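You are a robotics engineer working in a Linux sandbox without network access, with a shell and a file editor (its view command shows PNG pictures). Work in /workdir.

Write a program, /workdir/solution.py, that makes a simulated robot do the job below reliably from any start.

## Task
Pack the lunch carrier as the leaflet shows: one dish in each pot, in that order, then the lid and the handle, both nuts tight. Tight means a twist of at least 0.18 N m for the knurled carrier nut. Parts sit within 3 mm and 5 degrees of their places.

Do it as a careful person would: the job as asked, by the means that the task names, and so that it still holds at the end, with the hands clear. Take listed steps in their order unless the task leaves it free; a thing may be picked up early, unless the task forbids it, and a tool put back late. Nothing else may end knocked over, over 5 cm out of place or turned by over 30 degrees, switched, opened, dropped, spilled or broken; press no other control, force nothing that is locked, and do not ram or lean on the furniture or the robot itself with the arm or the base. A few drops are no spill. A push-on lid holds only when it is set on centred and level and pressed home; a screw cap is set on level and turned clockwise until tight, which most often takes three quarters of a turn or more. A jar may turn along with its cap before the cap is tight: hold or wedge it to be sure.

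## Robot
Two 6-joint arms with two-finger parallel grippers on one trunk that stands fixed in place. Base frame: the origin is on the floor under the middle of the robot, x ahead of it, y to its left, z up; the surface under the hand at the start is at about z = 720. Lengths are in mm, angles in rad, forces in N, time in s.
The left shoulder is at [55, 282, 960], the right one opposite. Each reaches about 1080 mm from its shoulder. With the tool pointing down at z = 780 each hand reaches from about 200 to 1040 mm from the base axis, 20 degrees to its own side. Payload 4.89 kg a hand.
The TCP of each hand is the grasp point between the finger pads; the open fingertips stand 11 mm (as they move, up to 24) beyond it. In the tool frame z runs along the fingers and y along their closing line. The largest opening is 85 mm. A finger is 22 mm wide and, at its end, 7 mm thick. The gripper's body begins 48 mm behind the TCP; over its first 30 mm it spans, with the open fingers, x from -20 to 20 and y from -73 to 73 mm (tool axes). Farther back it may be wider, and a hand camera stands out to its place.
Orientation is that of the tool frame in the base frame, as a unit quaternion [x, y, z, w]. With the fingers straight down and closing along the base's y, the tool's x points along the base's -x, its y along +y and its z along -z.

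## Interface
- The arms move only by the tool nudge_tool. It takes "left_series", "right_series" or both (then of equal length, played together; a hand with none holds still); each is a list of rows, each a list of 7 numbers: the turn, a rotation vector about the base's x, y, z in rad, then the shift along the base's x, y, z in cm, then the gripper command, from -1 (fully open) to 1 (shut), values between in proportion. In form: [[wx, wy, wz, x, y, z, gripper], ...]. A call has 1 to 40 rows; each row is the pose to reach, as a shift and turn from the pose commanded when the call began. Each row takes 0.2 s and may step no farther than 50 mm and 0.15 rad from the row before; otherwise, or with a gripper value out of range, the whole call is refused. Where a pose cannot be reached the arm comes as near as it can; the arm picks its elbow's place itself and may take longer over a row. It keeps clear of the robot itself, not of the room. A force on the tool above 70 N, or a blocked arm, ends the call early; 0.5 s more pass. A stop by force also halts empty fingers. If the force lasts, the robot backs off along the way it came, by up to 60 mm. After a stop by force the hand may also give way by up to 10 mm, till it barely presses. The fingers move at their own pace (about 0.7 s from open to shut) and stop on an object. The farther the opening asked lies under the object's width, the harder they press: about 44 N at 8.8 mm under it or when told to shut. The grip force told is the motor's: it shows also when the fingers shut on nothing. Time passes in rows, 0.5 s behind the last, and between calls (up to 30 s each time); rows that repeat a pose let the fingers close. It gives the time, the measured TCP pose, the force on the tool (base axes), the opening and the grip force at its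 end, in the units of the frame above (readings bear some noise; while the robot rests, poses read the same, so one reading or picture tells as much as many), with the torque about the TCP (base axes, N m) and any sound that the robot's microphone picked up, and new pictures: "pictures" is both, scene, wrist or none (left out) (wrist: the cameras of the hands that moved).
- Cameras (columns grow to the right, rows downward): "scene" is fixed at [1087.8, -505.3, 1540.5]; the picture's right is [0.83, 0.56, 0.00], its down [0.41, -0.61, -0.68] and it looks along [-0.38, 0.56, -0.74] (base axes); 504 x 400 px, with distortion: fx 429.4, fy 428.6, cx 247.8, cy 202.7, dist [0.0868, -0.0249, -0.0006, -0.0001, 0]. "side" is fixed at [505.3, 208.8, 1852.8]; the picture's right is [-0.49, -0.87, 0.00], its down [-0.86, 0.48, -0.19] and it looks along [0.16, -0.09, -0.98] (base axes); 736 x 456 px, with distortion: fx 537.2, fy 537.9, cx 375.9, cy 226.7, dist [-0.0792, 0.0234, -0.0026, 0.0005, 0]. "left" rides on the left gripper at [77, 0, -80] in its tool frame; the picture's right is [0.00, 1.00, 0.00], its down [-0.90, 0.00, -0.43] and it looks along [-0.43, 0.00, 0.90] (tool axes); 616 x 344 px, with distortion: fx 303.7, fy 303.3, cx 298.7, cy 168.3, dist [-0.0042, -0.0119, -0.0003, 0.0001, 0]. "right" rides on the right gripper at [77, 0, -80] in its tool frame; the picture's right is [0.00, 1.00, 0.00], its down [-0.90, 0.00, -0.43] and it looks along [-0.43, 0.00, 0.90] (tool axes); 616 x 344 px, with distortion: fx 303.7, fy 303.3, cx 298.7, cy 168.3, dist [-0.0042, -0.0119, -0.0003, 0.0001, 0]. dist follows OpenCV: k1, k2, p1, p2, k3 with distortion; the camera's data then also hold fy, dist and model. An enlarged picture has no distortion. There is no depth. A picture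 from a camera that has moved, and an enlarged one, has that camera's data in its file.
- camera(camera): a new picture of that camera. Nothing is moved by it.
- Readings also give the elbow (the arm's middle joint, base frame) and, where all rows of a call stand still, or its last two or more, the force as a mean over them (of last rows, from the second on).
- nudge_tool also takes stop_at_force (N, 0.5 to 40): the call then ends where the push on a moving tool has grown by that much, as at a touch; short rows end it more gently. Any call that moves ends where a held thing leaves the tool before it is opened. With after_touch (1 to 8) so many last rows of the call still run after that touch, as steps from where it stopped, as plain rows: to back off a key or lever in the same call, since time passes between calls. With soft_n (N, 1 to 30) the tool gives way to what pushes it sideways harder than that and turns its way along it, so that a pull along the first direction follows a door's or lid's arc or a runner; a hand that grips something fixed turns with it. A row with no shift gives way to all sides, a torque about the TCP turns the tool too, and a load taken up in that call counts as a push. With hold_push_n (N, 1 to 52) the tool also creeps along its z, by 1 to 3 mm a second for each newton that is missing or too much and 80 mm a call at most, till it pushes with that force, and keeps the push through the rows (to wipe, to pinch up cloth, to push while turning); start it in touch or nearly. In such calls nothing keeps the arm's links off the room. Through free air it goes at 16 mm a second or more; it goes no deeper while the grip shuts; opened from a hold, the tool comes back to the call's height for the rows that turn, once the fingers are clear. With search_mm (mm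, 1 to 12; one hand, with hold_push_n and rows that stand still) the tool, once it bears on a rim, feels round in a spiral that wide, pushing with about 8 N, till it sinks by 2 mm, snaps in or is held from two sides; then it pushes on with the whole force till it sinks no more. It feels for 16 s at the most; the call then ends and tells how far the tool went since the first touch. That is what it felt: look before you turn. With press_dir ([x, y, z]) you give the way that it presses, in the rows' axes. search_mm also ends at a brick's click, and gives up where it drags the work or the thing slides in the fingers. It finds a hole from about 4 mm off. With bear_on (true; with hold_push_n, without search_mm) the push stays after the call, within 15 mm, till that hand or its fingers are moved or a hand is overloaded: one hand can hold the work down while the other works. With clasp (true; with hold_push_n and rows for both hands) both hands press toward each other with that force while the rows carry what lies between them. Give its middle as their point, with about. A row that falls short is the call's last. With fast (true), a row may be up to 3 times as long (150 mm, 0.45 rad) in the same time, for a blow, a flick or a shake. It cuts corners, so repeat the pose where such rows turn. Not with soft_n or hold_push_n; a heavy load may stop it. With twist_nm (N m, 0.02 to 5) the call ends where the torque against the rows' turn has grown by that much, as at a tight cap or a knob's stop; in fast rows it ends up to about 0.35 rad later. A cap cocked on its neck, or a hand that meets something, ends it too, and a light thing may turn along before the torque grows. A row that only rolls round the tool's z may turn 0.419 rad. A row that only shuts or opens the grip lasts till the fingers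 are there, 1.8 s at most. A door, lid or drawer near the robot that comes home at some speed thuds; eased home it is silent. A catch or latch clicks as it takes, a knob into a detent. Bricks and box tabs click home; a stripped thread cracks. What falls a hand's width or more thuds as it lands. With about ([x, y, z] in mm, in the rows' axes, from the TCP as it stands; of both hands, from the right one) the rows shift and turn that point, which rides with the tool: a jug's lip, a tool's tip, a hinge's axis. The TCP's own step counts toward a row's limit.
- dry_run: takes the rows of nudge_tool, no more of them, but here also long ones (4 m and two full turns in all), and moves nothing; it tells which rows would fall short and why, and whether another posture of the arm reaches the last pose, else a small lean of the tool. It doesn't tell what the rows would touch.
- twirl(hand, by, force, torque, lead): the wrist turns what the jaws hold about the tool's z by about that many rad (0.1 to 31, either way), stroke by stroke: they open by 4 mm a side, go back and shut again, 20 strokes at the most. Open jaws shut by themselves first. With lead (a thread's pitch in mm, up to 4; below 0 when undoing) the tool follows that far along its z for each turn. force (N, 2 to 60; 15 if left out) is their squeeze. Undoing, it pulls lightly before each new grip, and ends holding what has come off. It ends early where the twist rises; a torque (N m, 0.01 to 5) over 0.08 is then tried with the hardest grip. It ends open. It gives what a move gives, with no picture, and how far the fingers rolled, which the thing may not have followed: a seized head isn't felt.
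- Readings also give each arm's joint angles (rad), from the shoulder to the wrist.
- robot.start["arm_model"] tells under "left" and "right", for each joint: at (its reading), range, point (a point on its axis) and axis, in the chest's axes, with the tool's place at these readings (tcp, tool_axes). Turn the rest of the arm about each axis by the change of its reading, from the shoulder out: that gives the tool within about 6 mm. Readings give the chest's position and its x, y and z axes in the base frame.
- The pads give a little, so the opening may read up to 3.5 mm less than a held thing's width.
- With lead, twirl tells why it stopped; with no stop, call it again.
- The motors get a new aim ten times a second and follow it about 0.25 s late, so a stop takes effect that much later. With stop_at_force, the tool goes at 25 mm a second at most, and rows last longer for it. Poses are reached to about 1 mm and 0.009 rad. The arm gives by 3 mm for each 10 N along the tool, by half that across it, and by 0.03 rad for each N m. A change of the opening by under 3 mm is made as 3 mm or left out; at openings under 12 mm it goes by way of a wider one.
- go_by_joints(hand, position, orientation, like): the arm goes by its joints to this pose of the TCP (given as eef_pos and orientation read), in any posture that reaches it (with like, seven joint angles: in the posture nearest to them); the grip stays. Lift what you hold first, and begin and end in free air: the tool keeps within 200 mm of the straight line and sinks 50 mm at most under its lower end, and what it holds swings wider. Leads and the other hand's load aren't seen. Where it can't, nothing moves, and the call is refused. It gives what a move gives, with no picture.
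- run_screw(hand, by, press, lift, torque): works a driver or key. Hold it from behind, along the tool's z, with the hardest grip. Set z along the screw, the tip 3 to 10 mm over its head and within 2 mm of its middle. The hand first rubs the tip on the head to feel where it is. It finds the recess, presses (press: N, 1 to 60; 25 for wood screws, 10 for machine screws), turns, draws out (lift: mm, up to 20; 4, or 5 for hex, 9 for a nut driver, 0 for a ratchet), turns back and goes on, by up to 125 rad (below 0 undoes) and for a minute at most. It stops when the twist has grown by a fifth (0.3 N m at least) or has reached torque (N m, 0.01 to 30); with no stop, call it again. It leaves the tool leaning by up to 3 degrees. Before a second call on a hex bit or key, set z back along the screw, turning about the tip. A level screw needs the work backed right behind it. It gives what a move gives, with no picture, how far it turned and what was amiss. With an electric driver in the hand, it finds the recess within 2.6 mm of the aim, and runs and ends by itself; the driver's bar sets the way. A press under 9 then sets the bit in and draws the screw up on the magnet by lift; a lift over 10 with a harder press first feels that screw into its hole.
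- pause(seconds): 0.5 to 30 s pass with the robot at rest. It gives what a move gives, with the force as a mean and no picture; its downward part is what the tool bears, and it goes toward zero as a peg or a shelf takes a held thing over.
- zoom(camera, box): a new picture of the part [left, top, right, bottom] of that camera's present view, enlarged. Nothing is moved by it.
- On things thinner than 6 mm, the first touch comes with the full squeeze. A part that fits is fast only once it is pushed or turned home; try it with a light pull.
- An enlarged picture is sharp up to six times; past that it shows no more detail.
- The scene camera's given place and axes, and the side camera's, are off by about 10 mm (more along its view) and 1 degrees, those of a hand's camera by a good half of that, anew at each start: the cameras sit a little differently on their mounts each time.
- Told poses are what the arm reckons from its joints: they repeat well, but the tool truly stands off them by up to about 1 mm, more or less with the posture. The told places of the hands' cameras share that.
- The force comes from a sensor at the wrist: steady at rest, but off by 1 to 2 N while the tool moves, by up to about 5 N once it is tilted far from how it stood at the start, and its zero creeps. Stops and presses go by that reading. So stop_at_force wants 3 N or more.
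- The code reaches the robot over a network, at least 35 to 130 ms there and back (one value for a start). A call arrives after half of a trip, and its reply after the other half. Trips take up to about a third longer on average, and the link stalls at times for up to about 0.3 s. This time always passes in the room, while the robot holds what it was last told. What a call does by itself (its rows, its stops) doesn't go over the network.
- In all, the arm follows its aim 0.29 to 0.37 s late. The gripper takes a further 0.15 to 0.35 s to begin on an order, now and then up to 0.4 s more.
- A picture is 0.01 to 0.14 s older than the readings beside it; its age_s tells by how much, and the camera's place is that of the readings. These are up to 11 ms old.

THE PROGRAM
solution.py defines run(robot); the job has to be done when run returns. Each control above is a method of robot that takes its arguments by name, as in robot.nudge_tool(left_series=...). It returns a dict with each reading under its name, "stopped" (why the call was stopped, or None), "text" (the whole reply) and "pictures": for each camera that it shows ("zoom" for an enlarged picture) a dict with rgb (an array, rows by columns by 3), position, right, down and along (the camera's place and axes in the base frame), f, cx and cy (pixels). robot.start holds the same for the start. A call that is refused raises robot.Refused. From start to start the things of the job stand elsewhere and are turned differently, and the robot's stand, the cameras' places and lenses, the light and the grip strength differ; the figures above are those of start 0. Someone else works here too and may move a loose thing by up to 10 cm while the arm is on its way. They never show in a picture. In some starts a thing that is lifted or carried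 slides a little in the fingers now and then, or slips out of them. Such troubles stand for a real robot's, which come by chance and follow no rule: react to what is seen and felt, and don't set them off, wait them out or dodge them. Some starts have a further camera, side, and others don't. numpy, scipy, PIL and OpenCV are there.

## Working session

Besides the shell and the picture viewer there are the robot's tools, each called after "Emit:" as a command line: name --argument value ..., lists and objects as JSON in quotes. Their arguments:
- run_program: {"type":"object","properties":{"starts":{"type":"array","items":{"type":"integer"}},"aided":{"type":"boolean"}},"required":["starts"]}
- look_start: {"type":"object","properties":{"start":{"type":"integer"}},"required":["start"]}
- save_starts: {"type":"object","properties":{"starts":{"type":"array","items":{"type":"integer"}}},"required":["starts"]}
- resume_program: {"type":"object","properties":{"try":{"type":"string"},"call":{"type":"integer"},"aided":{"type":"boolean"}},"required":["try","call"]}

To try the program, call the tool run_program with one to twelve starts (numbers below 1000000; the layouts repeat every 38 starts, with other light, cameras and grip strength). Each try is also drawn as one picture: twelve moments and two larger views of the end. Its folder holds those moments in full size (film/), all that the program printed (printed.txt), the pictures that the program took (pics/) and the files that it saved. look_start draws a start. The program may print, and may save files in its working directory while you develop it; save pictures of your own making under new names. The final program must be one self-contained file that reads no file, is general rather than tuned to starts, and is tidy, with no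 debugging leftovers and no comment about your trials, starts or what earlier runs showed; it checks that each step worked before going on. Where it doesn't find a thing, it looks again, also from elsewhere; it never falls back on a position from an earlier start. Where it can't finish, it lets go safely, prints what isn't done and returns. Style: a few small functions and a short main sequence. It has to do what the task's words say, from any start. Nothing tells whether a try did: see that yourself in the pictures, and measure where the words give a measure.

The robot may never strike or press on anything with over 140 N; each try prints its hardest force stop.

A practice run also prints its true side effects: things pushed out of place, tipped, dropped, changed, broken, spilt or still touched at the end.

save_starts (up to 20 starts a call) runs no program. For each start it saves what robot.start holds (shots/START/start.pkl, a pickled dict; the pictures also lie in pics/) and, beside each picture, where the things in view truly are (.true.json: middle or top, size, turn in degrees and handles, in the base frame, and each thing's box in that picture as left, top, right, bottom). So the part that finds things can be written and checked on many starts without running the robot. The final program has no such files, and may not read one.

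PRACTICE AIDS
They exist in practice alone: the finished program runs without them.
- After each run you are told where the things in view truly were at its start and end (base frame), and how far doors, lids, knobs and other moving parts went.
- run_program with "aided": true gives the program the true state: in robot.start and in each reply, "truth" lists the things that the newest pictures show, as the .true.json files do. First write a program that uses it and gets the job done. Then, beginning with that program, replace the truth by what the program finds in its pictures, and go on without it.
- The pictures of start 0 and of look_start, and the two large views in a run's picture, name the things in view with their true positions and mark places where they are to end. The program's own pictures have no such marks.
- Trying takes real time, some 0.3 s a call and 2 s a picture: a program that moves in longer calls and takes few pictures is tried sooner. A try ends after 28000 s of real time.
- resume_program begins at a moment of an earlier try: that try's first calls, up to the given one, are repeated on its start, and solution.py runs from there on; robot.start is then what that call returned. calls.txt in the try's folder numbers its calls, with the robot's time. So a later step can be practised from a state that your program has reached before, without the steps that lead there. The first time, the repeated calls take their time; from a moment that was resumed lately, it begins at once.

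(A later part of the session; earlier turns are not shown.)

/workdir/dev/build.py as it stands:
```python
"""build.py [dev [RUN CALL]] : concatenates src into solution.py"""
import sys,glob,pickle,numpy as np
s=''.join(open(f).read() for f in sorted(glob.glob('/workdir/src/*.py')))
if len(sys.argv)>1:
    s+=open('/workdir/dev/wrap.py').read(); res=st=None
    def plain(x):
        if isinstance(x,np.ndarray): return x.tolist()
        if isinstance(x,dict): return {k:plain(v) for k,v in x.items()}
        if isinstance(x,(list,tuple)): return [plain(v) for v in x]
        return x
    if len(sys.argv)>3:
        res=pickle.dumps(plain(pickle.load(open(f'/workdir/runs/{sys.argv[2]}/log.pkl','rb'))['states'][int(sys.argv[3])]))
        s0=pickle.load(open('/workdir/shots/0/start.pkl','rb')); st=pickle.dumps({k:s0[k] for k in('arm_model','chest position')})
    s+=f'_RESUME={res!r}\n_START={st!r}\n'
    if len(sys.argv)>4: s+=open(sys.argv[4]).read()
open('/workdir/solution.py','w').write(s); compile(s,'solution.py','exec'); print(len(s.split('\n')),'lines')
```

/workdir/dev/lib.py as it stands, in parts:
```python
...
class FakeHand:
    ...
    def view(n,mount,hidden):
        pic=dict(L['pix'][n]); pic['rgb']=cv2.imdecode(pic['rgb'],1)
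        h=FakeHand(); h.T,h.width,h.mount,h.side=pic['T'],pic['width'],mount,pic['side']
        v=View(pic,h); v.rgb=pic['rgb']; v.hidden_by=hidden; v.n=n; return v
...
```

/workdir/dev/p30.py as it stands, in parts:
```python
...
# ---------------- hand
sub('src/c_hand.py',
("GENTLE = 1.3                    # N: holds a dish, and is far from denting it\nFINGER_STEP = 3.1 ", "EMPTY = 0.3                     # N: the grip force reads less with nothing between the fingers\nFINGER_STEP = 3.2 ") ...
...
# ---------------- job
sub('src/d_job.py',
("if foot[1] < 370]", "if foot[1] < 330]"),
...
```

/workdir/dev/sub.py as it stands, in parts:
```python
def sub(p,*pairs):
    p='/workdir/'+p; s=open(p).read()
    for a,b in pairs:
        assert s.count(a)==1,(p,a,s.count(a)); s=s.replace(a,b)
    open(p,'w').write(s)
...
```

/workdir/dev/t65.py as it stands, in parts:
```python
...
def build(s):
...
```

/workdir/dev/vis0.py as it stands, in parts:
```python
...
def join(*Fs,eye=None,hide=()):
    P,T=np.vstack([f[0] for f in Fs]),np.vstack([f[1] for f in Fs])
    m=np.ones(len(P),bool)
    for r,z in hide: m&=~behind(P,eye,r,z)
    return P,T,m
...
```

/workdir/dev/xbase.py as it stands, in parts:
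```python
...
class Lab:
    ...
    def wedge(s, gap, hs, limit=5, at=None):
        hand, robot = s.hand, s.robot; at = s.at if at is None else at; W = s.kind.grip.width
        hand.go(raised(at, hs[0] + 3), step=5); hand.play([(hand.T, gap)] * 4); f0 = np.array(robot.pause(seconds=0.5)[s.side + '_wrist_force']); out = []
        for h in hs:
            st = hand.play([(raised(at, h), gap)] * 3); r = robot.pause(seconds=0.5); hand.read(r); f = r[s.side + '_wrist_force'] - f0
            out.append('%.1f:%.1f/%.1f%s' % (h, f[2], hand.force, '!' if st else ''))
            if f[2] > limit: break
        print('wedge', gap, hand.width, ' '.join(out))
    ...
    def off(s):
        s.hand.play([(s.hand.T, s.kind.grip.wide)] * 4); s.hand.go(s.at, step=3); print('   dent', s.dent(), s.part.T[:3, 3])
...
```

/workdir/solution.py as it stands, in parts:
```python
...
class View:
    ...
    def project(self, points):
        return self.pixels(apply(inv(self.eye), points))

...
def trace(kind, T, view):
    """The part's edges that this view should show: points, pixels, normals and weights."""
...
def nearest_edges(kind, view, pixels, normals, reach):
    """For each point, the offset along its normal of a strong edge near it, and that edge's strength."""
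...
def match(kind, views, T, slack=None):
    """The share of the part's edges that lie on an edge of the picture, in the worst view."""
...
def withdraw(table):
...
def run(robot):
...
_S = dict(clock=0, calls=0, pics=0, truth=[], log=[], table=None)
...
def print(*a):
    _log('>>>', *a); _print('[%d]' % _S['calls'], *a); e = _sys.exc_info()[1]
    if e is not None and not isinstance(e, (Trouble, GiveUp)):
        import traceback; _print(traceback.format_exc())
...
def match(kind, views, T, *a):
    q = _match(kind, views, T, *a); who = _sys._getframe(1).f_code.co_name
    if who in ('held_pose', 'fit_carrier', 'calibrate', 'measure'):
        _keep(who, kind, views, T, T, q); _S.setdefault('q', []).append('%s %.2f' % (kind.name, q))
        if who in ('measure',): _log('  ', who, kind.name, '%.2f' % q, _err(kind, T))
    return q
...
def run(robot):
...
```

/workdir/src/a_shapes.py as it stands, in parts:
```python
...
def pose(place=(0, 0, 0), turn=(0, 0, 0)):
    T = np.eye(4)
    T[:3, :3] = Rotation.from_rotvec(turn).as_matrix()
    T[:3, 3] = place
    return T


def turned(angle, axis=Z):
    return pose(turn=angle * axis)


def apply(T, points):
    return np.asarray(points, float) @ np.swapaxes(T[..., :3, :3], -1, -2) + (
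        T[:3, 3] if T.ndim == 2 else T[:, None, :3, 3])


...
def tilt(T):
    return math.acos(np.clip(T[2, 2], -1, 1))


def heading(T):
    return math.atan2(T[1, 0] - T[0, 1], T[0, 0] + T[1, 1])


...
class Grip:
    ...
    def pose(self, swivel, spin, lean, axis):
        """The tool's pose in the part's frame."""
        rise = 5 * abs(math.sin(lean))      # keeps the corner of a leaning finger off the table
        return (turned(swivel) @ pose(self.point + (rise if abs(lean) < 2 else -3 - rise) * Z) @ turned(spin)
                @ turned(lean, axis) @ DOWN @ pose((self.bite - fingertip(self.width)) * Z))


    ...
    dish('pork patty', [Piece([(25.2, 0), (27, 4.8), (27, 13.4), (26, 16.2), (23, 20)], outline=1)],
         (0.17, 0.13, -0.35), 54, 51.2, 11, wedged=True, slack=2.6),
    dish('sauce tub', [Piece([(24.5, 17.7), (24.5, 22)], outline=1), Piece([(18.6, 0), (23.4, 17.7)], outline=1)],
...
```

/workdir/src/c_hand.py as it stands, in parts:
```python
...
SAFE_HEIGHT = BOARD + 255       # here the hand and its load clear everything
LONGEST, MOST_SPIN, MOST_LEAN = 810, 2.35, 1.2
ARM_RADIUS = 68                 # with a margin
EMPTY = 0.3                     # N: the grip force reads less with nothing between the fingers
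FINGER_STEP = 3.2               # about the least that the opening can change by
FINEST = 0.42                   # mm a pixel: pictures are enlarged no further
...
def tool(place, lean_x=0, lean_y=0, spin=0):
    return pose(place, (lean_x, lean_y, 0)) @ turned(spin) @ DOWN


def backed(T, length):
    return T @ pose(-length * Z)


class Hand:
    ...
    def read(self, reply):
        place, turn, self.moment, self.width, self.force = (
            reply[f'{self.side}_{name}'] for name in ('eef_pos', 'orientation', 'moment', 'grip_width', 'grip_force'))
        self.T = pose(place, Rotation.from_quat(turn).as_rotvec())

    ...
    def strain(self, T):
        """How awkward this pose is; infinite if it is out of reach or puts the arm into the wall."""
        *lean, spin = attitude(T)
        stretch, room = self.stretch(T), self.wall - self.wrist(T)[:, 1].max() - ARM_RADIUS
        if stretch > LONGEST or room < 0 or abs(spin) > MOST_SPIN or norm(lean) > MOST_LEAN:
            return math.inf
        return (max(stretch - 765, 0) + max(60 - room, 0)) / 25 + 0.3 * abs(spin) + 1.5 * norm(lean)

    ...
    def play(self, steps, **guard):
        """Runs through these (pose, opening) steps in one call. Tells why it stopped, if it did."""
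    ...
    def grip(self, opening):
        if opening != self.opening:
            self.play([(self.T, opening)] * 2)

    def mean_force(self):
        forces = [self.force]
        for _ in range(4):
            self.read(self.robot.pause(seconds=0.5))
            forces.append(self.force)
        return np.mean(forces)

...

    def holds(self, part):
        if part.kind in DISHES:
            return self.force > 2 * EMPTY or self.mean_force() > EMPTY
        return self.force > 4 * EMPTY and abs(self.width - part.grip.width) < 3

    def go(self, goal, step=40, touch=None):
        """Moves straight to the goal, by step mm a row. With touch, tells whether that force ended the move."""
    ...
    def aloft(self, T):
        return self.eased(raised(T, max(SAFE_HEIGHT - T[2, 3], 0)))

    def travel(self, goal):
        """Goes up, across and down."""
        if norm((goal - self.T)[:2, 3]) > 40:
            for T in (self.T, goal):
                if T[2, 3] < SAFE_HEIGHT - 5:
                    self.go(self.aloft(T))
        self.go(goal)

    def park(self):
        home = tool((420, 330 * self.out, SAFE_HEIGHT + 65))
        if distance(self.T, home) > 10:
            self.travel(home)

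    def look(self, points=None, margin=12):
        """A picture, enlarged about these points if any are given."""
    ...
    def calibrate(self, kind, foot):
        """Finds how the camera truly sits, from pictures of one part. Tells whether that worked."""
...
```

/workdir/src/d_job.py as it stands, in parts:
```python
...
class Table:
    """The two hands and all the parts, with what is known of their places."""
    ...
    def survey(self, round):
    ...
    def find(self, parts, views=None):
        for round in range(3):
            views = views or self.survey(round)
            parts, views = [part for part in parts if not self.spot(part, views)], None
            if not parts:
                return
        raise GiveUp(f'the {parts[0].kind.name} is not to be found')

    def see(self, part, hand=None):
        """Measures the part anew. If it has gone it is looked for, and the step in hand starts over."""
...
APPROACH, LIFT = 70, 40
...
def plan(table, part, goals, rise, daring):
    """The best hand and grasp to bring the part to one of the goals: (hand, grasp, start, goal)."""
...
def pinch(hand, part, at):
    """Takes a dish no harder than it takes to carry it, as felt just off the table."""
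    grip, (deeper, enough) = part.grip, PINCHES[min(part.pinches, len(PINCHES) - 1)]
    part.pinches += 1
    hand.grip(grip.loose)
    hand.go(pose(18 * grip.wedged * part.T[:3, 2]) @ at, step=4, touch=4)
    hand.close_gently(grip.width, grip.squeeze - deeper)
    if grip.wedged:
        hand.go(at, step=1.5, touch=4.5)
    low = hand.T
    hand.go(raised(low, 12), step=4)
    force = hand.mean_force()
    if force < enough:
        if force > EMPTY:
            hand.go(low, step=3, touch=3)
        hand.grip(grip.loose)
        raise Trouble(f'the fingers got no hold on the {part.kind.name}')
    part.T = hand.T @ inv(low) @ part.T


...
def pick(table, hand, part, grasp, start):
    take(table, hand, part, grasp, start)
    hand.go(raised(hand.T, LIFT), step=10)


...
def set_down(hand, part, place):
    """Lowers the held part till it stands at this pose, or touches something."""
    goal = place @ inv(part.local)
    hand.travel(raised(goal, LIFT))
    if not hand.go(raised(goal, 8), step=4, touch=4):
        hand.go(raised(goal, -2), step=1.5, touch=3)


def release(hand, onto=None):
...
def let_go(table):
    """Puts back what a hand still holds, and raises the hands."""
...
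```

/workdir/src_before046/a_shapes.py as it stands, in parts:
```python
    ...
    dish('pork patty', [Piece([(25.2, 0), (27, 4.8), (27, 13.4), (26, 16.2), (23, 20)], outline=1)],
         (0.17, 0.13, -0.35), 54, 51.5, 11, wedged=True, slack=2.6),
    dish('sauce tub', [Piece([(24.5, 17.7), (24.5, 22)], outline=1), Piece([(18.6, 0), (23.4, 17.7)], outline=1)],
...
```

```bash
cd /workdir; grep -h "pinch" runs/047_*/log.txt | cut -c1-170
```

```text
[ 162   260 p58]    pinch corn cake opening 49.8 width 49.7 forces [3.14] short -0.9 calls 10
[ 248   410 p78]    pinch pork patty opening 60.0 width 59.8 forces [0.02] short 2.8 calls 11
[ 283   468 p87]    pinch pork patty opening 51.2 width 51.4 forces [1.66] short -0.5 calls 10
[ 365   605 p107]    pinch sauce tub opening 47.0 width 47.9 forces [3.86] short -0.7 calls 8
[ 478   793 p134]    pinch flan opening 48.0 width 47.9 forces [2.52] short -0.3 calls 10
[ 179   301 p66]    pinch corn cake opening 49.8 width 50.6 forces [2.3] short 0.3 calls 10
[ 265   451 p86]    pinch pork patty opening 60.0 width 59.2 forces [1.2] short -9.7 calls 12
[ 301   511 p95]    pinch pork patty opening 60.0 width 60.2 forces [0.04] short 2.6 calls 11
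[ 337   570 p104]    pinch pork patty opening 60.0 width 60.2 forces [0.06] short 13.7 calls 11
[ 372   627 p113]    pinch pork patty opening 50.4 width 50.9 forces [1.7] short 3.4 calls 10
[ 455   764 p133]    pinch sauce tub opening 55.0 width 54.4 forces [1.22] short -11.5 calls 10
[ 489   819 p142]    pinch sauce tub opening 47.0 width 48.0 forces [3.84] short -0.5 calls 8
[ 574   962 p162]    pinch flan opening 48.0 width 47.7 forces [2.46] short -0.8 calls 10
[ 171   302 p60]    pinch corn cake opening 62.0 width 61.6 forces [0.18] short 0.1 calls 11
[ 207   371 p69]    pinch corn cake opening 62.0 width 61.9 forces [0.3] short 0.0 calls 11
[ 243   429 p78]    pinch corn cake opening 62.0 width 61.6 forces [0.14] short 4.2 calls 11
[ 353   618 p114]    pinch corn cake opening 62.0 width 61.6 forces [0.56] short -8.0 calls 12
[ 436   751 p141]    pinch corn cake opening 62.0 width 61.2 forces [0.92] short -7.4 calls 12
[ 473   808 p150]    pinch corn cake opening 62.0 width 61.6 forces [0.68] short -11.3 calls 12
[ 164   273 p58]    pinch corn cake opening 49.8 width 49.1 forces [2.12] short 0.0 calls 10
[ 249   420 p78]    pinch pork patty opening 51.2 width 51.5 forces [1.88] short -0.5 calls 10
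[ 331   562 p98]    pinch sauce tub opening 47.0 width 47.6 forces [3.72] short 0.2 calls 8
[ 416   712 p118]    pinch flan opening 48.0 width 47.2 forces [1.94] short -0.4 calls 10
[ 161   255 p58]    pinch corn cake opening 49.8 width 49.2 forces [2.56] short -0.2 calls 10
[ 246   396 p78]    pinch pork patty opening 60.0 width 60.0 forces [0.02] short 4.4 calls 11
[ 283   455 p87]    pinch pork patty opening 51.2 width 51.6 forces [1.4] short -0.1 calls 10
[ 364   587 p107]    pinch sauce tub opening 47.0 width 47.2 forces [3.82] short -0.3 calls 8
[ 447   716 p127]    pinch flan opening 48.0 width 48.0 forces [2.12] short -0.2 calls 10
[ 225   380 p82]    pinch corn cake opening 49.8 width 50.0 forces [1.62] short -0.1 calls 10
[ 309   518 p102]    pinch pork patty opening 51.2 width 51.6 forces [1.94] short -0.3 calls 10
[ 392   653 p122]    pinch sauce tub opening 47.0 width 48.0 forces [4.2] short 0.2 calls 8
[ 478   787 p142]    pinch flan opening 60.0 width 60.0 forces [0.8] short -11.5 calls 12
[ 513   847 p151]    pinch flan opening 48.0 width 45.6 forces [2.66] short -0.8 calls 10
[ 164   263 p60]    pinch corn cake opening 49.8 width 48.2 forces [2.42] short -0.7 calls 10
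[ 250   416 p80]    pinch pork patty opening 60.0 width 60.1 forces [0.04] short 9.6 calls 11
[ 289   480 p89]    pinch pork patty opening 60.0 width 59.0 forces [1.02] short -10.6 calls 12
[ 328   545 p98]    pinch pork patty opening 60.0 width 59.8 forces [1.08] short -8.0 calls 12
[ 365   606 p107]    pinch pork patty opening 50.4 width 50.4 forces [1.76] short 1.4 calls 10
[ 446   735 p127]    pinch sauce tub opening 47.0 width 47.9 forces [4.1] short -0.5 calls 8
[ 530   879 p147]    pinch flan opening 48.0 width 46.8 forces [2.56] short -0.6 calls 10
[ 164   263 p58]    pinch corn cake opening 49.8 width 50.4 forces [2.08] short -0.5 calls 10
[ 251   406 p78]    pinch pork patty opening 60.0 width 59.2 forces [0.1] short 0.4 calls 12
[ 374   614 p121]    pinch pork patty opening 51.2 width 51.2 forces [1.68] short 1.6 calls 10
[ 456   746 p141]    pinch sauce tub opening 47.0 width 48.0 forces [2.54] short 0.4 calls 8
[ 543   893 p161]    pinch flan opening 60.0 width 60.0 forces [1.26] short -2.6 calls 12
[ 580   951 p170]    pinch flan opening 48.0 width 48.0 forces [1.72] short -0.1 calls 10
[ 162   259 p58]    pinch corn cake opening 49.8 width 48.5 forces [2.86] short -0.5 calls 10
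[ 256   418 p79]    pinch pork patty opening 60.0 width 60.0 forces [0.06] short 4.5 calls 11
[ 294   481 p88]    pinch pork patty opening 60.0 width 60.0 forces [0.02] short 4.0 calls 11
[ 331   542 p97]    pinch pork patty opening 50.8 width 50.4 forces [1.4] short 6.4 calls 10
[ 413   672 p117]    pinch sauce tub opening 47.0 width 48.0 forces [4.5] short 0.1 calls 8
[ 457   738 p127]    pinch sauce tub opening 47.0 width 47.5 forces [5.16] short -0.0 calls 8
[ 538   871 p147]    pinch flan opening 48.0 width 48.0 forces [1.68] short 0.0 calls 10
[ 162   271 p58]    pinch corn cake opening 49.8 width 49.1 forces [1.94] short 0.5 calls 10
[ 246   414 p78]    pinch pork patty opening 51.2 width 51.5 forces [1.64] short -0.0 calls 10
[ 327   553 p98]    pinch sauce tub opening 47.0 width 48.0 forces [4.46] short -0.6 calls 8
[ 440   745 p125]    pinch flan opening 48.0 width 48.0 forces [1.7] short -0.2 calls 10
[ 176   272 p66]    pinch corn cake opening 49.8 width 50.0 forces [2.02] short 0.0 calls 10
[ 261   410 p86]    pinch pork patty opening 60.0 width 60.0 forces [0.06] short 9.1 calls 11
[ 297   468 p95]    pinch pork patty opening 60.0 width 60.0 forces [0.1] short 2.2 calls 11
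[ 350   553 p111]    pinch pork patty opening 60.0 width 60.0 forces [0.04] short 11.0 calls 11
[ 386   611 p120]    pinch pork patty opening 60.0 width 60.0 forces [0.06] short 11.4 calls 11
[ 422   669 p129]    pinch pork patty opening 60.0 width 60.0 forces [0.02] short 7.1 calls 11
[ 475   754 p145]    pinch pork patty opening 60.0 width 60.0 forces [0.06] short 8.4 calls 11
[ 510   810 p154]    pinch pork patty opening 50.4 width 50.4 forces [1.42] short 4.3 calls 10
[ 656  1075 p198]    pinch sauce tub opening 47.0 width 48.0 forces [3.84] short -0.1 calls 8
[ 741  1207 p218]    pinch flan opening 48.0 width 48.4 forces [1.86] short -0.0 calls 10
[ 163   255 p58]    pinch corn cake opening 49.8 width 50.4 forces [1.82] short -0.8 calls 10
[ 248   395 p78]    pinch pork patty opening 60.0 width 59.7 forces [1.12] short -10.3 calls 12
[ 287   460 p87]    pinch pork patty opening 60.0 width 60.0 forces [1.1] short -6.9 calls 12
[ 326   527 p96]    pinch pork patty opening 60.0 width 59.1 forces [0.04] short 3.6 calls 12
[ 365   592 p105]    pinch pork patty opening 60.0 width 59.7 forces [0.98] short -6.1 calls 12
[ 404   655 p114]    pinch pork patty opening 60.0 width 60.0 forces [0.66] short -2.3 calls 12
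[ 441   716 p123]    pinch pork patty opening 50.4 width 50.4 forces [1.08] short 5.2 calls 10
[ 522   844 p143]    pinch sauce tub opening 47.0 width 48.0 forces [2.7] short 0.1 calls 8
[ 605   974 p163]    pinch flan opening 48.0 width 48.9 forces [1.42] short -0.0 calls 10
```

```bash
cd /workdir; cp -r src src_before050; cat dev/sub.py; sed -n 1,100p src/a_shapes.py
```

```text
def sub(p,*pairs):
    p='/workdir/'+p; s=open(p).read()
    for a,b in pairs:
        assert s.count(a)==1,(p,a,s.count(a)); s=s.replace(a,b)
    open(p,'w').write(s)
def redo(p,start,end,new):
    p='/workdir/'+p; s=open(p).read(); assert s.count(start)==1,(start,s.count(start)); i=s.index(start); j=s.index(end,i+1) if end else len(s)
    open(p,'w').write(s[:i]+new+s[j:])
"""Packs the lunch carrier: four pots with a dish in each, the lid, the handle and two nuts.

The parts are found by colour and measured by fitting their shapes to the edges in the hand
cameras' pictures. Lengths are in mm and angles in rad; a pose is a 4 x 4 matrix.
"""
import math
from contextlib import suppress
from dataclasses import dataclass, replace
from functools import lru_cache
from itertools import combinations, islice

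import cv2
import numpy as np
from numpy.linalg import inv, norm
from scipy.optimize import least_squares
from scipy.spatial.transform import Rotation

X, Y, Z = np.eye(3)


class Trouble(Exception):
    """A step did not work, and may be tried again."""


class GiveUp(Exception):
    """The job cannot be finished."""


# ---------------------------------------------------------------- geometry

def pose(place=(0, 0, 0), turn=(0, 0, 0)):
    T = np.eye(4)
    T[:3, :3] = Rotation.from_rotvec(turn).as_matrix()
    T[:3, 3] = place
    return T


def turned(angle, axis=Z):
    return pose(turn=angle * axis)


def apply(T, points):
    return np.asarray(points, float) @ np.swapaxes(T[..., :3, :3], -1, -2) + (
        T[:3, 3] if T.ndim == 2 else T[:, None, :3, 3])


def unit(v):
    return v / np.maximum(norm(v, axis=-1, keepdims=True), 1e-9)


def rotvec(T):
    return Rotation.from_matrix(T[:3, :3]).as_rotvec()


def swing(a, b):
    """The shortest turn from direction a to direction b."""
    return unit(np.cross(a, b)) * math.acos(np.clip(a @ b, -1, 1))


def tilt(T):
    return math.acos(np.clip(T[2, 2], -1, 1))


def heading(T):
    return math.atan2(T[1, 0] - T[0, 1], T[0, 0] + T[1, 1])


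def levelled(T, pivot):
    """T turned level about this point of its own."""
    return pose(apply(T, pivot), swing(T[:3, 2], Z)) @ pose(turn=rotvec(T)) @ pose(-pivot)


def raised(T, height):
    return pose(height * Z) @ T


def distance(a, b):
    return norm(a[:3, 3] - b[:3, 3])


def around(count):
    return (np.arange(count) - count // 2) * math.tau / count


def circle(radius, z, count=64):
    a = around(count)
    return np.column_stack([radius * np.cos(a), radius * np.sin(a), np.full(count, z)])


@dataclass(eq=False)
class Piece:
    """A convex body of revolution, perhaps with a bore."""
    profile: list       # (radius, height) pairs
    T: np.ndarray = None
    bore: float = -1
    rings: list = ()    # (radius, height) of the circles that show on its top or underside
    outline: float = 0  # how far its outline can be trusted to show: polished flanks mirror the table
    weight: float = 1   # of its edges in a fit

    def __post_init__(self):
```

```bash
cd /workdir; grep -n "stop left\|Trying\|PLAN" runs/047_start295/log.txt | cut -c1-260 | head -60; grep -h "PLAN" runs/047_*/log.txt runs/045_*/log.txt| wc -l
```

```text
21:[ 113   172 p51] PLAN pot 1 ('left', array([-0.  , -0.  , -1.57]), array([-0.  ,  0.  , -1.57])) 1.1s
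26:[ 139   216 p57]    stop left stopped in row 7 (left hand): the force on the tool changed  [807.4, -6.2, 778.9] [-0.2, -0.1, 0.7] 4.8 []
32:[ 151   233 p61] PLAN corn cake 1 ('right', array([-0.01,  0.1 ,  0.  ]), array([ 0.  ,  0.  , -0.52])) 2.1s
44:[ 197   302 p71] PLAN pot 1 ('left', array([-0.  ,  0.  , -1.57]), array([-0.  , -0.  , -1.57])) 1.4s
50:[ 223   350 p77]    stop left stopped in row 7 (left hand): the force on the tool changed  [702.3, -6.8, 813.6] [0.4, 0.1, 0.6] 4.8 []
56:[ 235   367 p81] PLAN pork patty 1 ('right', array([-0.07, -0.32, -0.  ]), array([-0.  ,  0.  , -0.52])) 2.5s
63:[ 261   410 p86] >>> Trying again: the fingers got no hold on the pork patty.
67:[ 272   425 p90] PLAN pork patty 1 ('right', array([-0.06, -0.33,  1.05]), array([-0.  , -0.  ,  0.79])) 2.4s
74:[ 297   468 p95] >>> Trying again: the fingers got no hold on the pork patty.
78:[ 308   483 p99] PLAN pork patty 1 ('left', array([-0.07, -0.32, -1.05]), array([-0.  , -0.  ,  0.79])) 2.4s
81:[ 316   497 p102]    stop left  [470.9, -273.0, 986.7] [0.9, 19.7, 1.3] 84.8 ['left hand out of reach, approached as far as the arm can: row 2 (row 2: the arm would meet the other arm; short by 30.0 mm and 0.035 rad)']
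82:[ 316   497 p102] >>> Trying again: the left arm fell short.
86:[ 325   512 p106] PLAN pork patty 1 ('right', array([-0.14, -0.18,  0.24]), array([ 0.07,  0.07, -0.78])) 2.6s
93:[ 350   553 p111] >>> Trying again: the fingers got no hold on the pork patty.
97:[ 361   569 p115] PLAN pork patty 1 ('right', array([ 0.06, -0.39,  1.6 ]), array([-0.  , -0.  ,  0.53])) 2.7s
104:[ 386   611 p120] >>> Trying again: the fingers got no hold on the pork patty.
108:[ 397   628 p124] PLAN pork patty 1 ('right', array([-0.08, -0.33, -0.26]), array([-0.  , -0.  , -0.52])) 2.5s
115:[ 422   669 p129] >>> Trying again: the fingers got no hold on the pork patty.
119:[ 433   684 p133] PLAN pork patty 1 ('left', array([-0.07, -0.31,  0.79]), array([-0.  , -0.  , -0.78])) 2.6s
122:[ 441   698 p136]    stop left  [471.4, -273.5, 986.6] [0.4, 20.4, 1.0] 84.8 ['left hand out of reach, approached as far as the arm can: row 2 (row 2: the arm would meet the other arm; short by 28.0 mm and 0.035 rad)']
123:[ 441   698 p136] >>> Trying again: the left arm fell short.
127:[ 450   713 p140] PLAN pork patty 1 ('right', array([-0.  , -0.38, -1.03]), array([-0.  , -0.  ,  0.79])) 2.3s
134:[ 475   754 p145] >>> Trying again: the fingers got no hold on the pork patty.
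138:[ 486   770 p149] PLAN pork patty 1 ('right', array([ 0.05, -0.46, -0.5 ]), array([-0.  , -0.  , -2.09])) 2.2s
151:[ 531   842 p159] PLAN pot 1 ('left', array([ 0.2 ,  0.03, -1.4 ]), array([ 0.2 ,  0.  , -1.56])) 0.3s
156:[ 549   874 p164]    stop left stopped in row 8 (left hand): the held thing left the tool;  [719.1, 94.4, 984.9] [0.4, 0.9, 0.4] 0.0 ['heard: thud']
157:[ 549   874 p164] >>> Trying again: the pot slipped out of the fingers.
164:[ 586   955 p179] >>> Trying again: the pot was not where it had been.
168:[ 596   973 p183] PLAN pot 1 ('left', array([-0.  ,  0.  , -1.46]), array([-0.  , -0.  , -1.57])) 0.6s
174:[ 621  1025 p189]    stop left stopped in row 6 (left hand): the force on the tool changed  [807.7, -5.9, 847.0] [0.4, 0.3, 0.7] 4.8 []
180:[ 633  1040 p193] PLAN sauce tub 1 ('right', array([-0., -0.,  0.]), array([-0.  ,  0.  , -0.52])) 1.6s
192:[ 677  1104 p203] PLAN pot 1 ('left', array([ 0.1 , -0.02,  1.33]), array([-0.1 , -0.  , -1.57])) 0.2s
198:[ 704  1153 p209]    stop left stopped in row 7 (left hand): the force on the tool changed  [702.1, -6.1, 882.7] [-0.2, 0.0, 0.3] 4.8 []
204:[ 716  1169 p213] PLAN flan 1 ('right', array([-0., -0., -0.]), array([-0., -0.,  0.])) 0.7s
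216:[ 762  1236 p223] PLAN lid 1 ('left', array([-0., -0.,  0.]), array([-0., -0.,  0.])) 0.1s
222:[ 788  1279 p229]    stop left stopped in row 8 (left hand): the force on the tool changed  [756.0, -7.3, 908.1] [0.4, -0.2, 1.1] 22.0 []
228:[ 800  1293 p233] PLAN handle 1 ('left', array([-0.  , -0.  , -1.57]), array([-0.  ,  0.  , -1.57])) 0.2s
234:[ 825  1331 p239]    stop left stopped in row 7 (left hand): the force on the tool changed  [754.4, -4.9, 943.6] [0.7, -0.2, 1.5] 17.6 []
243:[ 842  1367 p245] PLAN nut 1 ('right', array([-0.,  0.,  0.]), array([-0.  , -0.  , -1.57])) 1.2s
255:[ 879  1458 p255] PLAN nut 1 ('left', array([-0.1 , -0.03, -1.31]), array([-0.1 , -0.03, -1.31])) 1.4s
260:[ 894  1497 p260]    stop left stopped in row 12 (left hand): the force on the tool changed [868.7, 45.7, 753.1] [0.5, -0.8, 1.1] 41.6 []
262:[ 902  1509 p261]    stop left stopped in row 11 (left hand): the force on the tool changed [755.5, 62.7, 935.4] [0.4, 0.7, -0.6] 26.0 []
263:[ 903  1517 p261]    stop left stopped in row 3 (left hand): it sank and bears again, or is [753.4, 64.5, 924.2] [1.1, 2.7, 0.4] 26.0 ['the left tool went since the first touch: [-2.1, 1.6, -0.2]']
273:[1243  2187 p273]    stop left stopped in row 8 (left hand): the torque grew by the amount  [753.4, 62.1, 914.1] [0.6, 0.0, 0.2] 26.0 []
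432
```

```bash
cd /workdir; cat > dev/p51.py <<'EOF'
from sub import *
sub('src/c_hand.py',
("ARM_RADIUS = 68                 # with a margin\n",
 "ARM_RADIUS = 68                 # with a margin\nPARKING = np.array([420, 330, SAFE_HEIGHT + 65])    # the left hand's; the other hand keeps 300 mm from it\n"),
("""        place, turn, self.moment, self.width, self.force = (
            reply[f'{self.side}_{name}'] for name in ('eef_pos', 'orientation', 'moment', 'grip_width', 'grip_force'))
""","""        place, turn, self.push, self.moment, self.width, self.force = (
            np.array(reply[f'{self.side}_{name}'])
            for name in ('eef_pos', 'orientation', 'wrist_force', 'moment', 'grip_width', 'grip_force'))
"""),
('''        """How awkward this pose is; infinite if it is out of reach or puts the arm into the wall."""
''','''        """How awkward this pose is; infinite if it is out of reach, or too near the wall or the other hand."""
'''),
("""        if stretch > LONGEST or room < 0 or abs(spin) > MOST_SPIN or norm(lean) > MOST_LEAN:
""","""        crowded = norm(T[:2, 3] - PARKING[:2] * (1, -self.out)) < 300
        if stretch > LONGEST or room < 0 or crowded or abs(spin) > MOST_SPIN or norm(lean) > MOST_LEAN:
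"""),
("home = tool((420, 330 * self.out, SAFE_HEIGHT + 65))","home = tool(PARKING * (1, self.out, 1))"),
("""    def holds(self, part):
""",'''    def wedge(self, at, axis):
        """Slides the set fingers down over a dish by short steps, till they hold it well or it resists."""
        free = self.push
        for height in np.arange(10.5, -2, -1.5):
            self.play([(pose(height * axis) @ at, self.opening)] * 3)
            if self.force > 3 or norm(self.push - free) > 4.5:
                return

    def holds(self, part):
'''))
sub('src/c_hand.py',("""            np.array(reply[f'{self.side}_{name}'])
            for name in""","""            reply[f'{self.side}_{name}']
            for name in"""),("norm(self.push - free)","math.dist(self.push, free)"))
sub('src/d_job.py',("hand.go(at, step=1.5, touch=4.5)","hand.wedge(at, part.T[:3, 2])"),
("pose(18 * grip.wedged","pose(15 * grip.wedged"))
sub('src/a_shapes.py',("54, 51.2, 11, wedged","54, 51.5, 11, wedged"))
EOF
PYTHONPATH=dev:$PYTHONPATH python dev/p51.py
cat > dev/x18.py <<'EOF'

def strain_of(kind, view, T, across):
    p = np.zeros(4); R = turned(math.atan2(across[1], across[0]) - heading(T))
    def M(p): return pose((p[0], p[1], 0)) @ T @ R @ np.diag([1 + p[2] / kind.grip.width, 1 + p[3] / kind.grip.width, 1, 1])
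    res = []
    for d in (0, -3, -6):
      for dy in (0,):
        p = np.array([*(dy * across[:2]), d, 0.])
        for reach in (8, 5, 4, 3, 2):
            pts, px, nn, w = trace(kind, M(p), view); off, st = nearest_edges(kind, view, px, nn, reach)
            tg, w = px + off[:, None] * nn, np.sqrt(w * np.minimum(st / .08, 1))
            p = least_squares(lambda q: w * np.sum((view.project(apply(M(q), pts)) - tg) * nn, 1), p, loss='soft_l1').x
        res.append((match(kind, [view], M(p), 1.2), p))
    return max(res, key=lambda r: r[0])[1]

def _wedge(self, at, axis):
    free = self.push; out = []
    for height in np.arange(12, -2, -1.5):
        self.play([(pose(height * axis) @ at, self.opening)] * 3)
        out.append('%.1f/%.1f' % (math.dist(self.push, free), self.force))
        if self.force > 3 or math.dist(self.push, free) > 5: break
    _S['w'] = 'h %.1f ' % height + ' '.join(out)
Hand.wedge = _wedge
PINCHES = ((0, 0.9),)
def _try(table, part, gap, turn):
    part.grip = replace(part.kind.grip, squeeze=gap, wedged=True); part.pinches = turn; _S['w'] = ''; _S['mf'] = []
    choice = plan(table, part, [part.T], LIFT, 0)
    if not choice: return print('no plan')
    hand, grasp, start, end = choice; res = ''
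    try:
        pick(table, hand, part, grasp, start); air = _S['mf'][0]; low = hand.T
        if air > 1.15:
            hand.go(hand.aloft(low)); hand.go(pose((60, 0, 0)) @ hand.T); hand.travel(low); res = 'after %.2f' % hand.mean_force()
        set_down(hand, part, part.home); release(hand)
    except Trouble as t:
        res += str(t)[-40:]; air = (_S['mf'] + [0])[0]
        with suppress(Trouble): let_go(table)
    with suppress(Trouble):
        T = part.T; hand.go(backed(T @ grasp, 50)); p = strain_of(part.kind, hand.look(part.points), T, hand.T[:3, 1])
        print(part.kind.name[:4], gap, 'tilt %.0f' % math.degrees(tilt(start)), _S['w'], 'air %.2f' % air, res, 'dent %.1f %.1f' % (-p[2], -p[3]))
        hand.go(hand.aloft(hand.T))
    with suppress(Trouble): table.see(part, hand)
def _run(robot):
    table = Table(robot); views = table.survey(0); table.calibrate(views); table.find(table.dishes[::-1], views); corn, patty = table.dishes[:2]
    for gap, turn in ((52.4, 0), (51.6, 1), (50.8, 1)): _try(table, corn, gap, turn)
    for gap, turn in ((51.5, 0), (51.5, 1), (51.5, 1)): _try(table, patty, gap, turn)
    withdraw(table)
EOF
python - <<'EOF'
import subprocess
subprocess.run('python dev/build.py dev',shell=True)
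s=open('/workdir/solution.py').read()+open('/workdir/dev/x18.py').read()
open('/workdir/solution.py','w').write(s); compile(s,'s','exec')
EOF
```

```text
1509 lines
```

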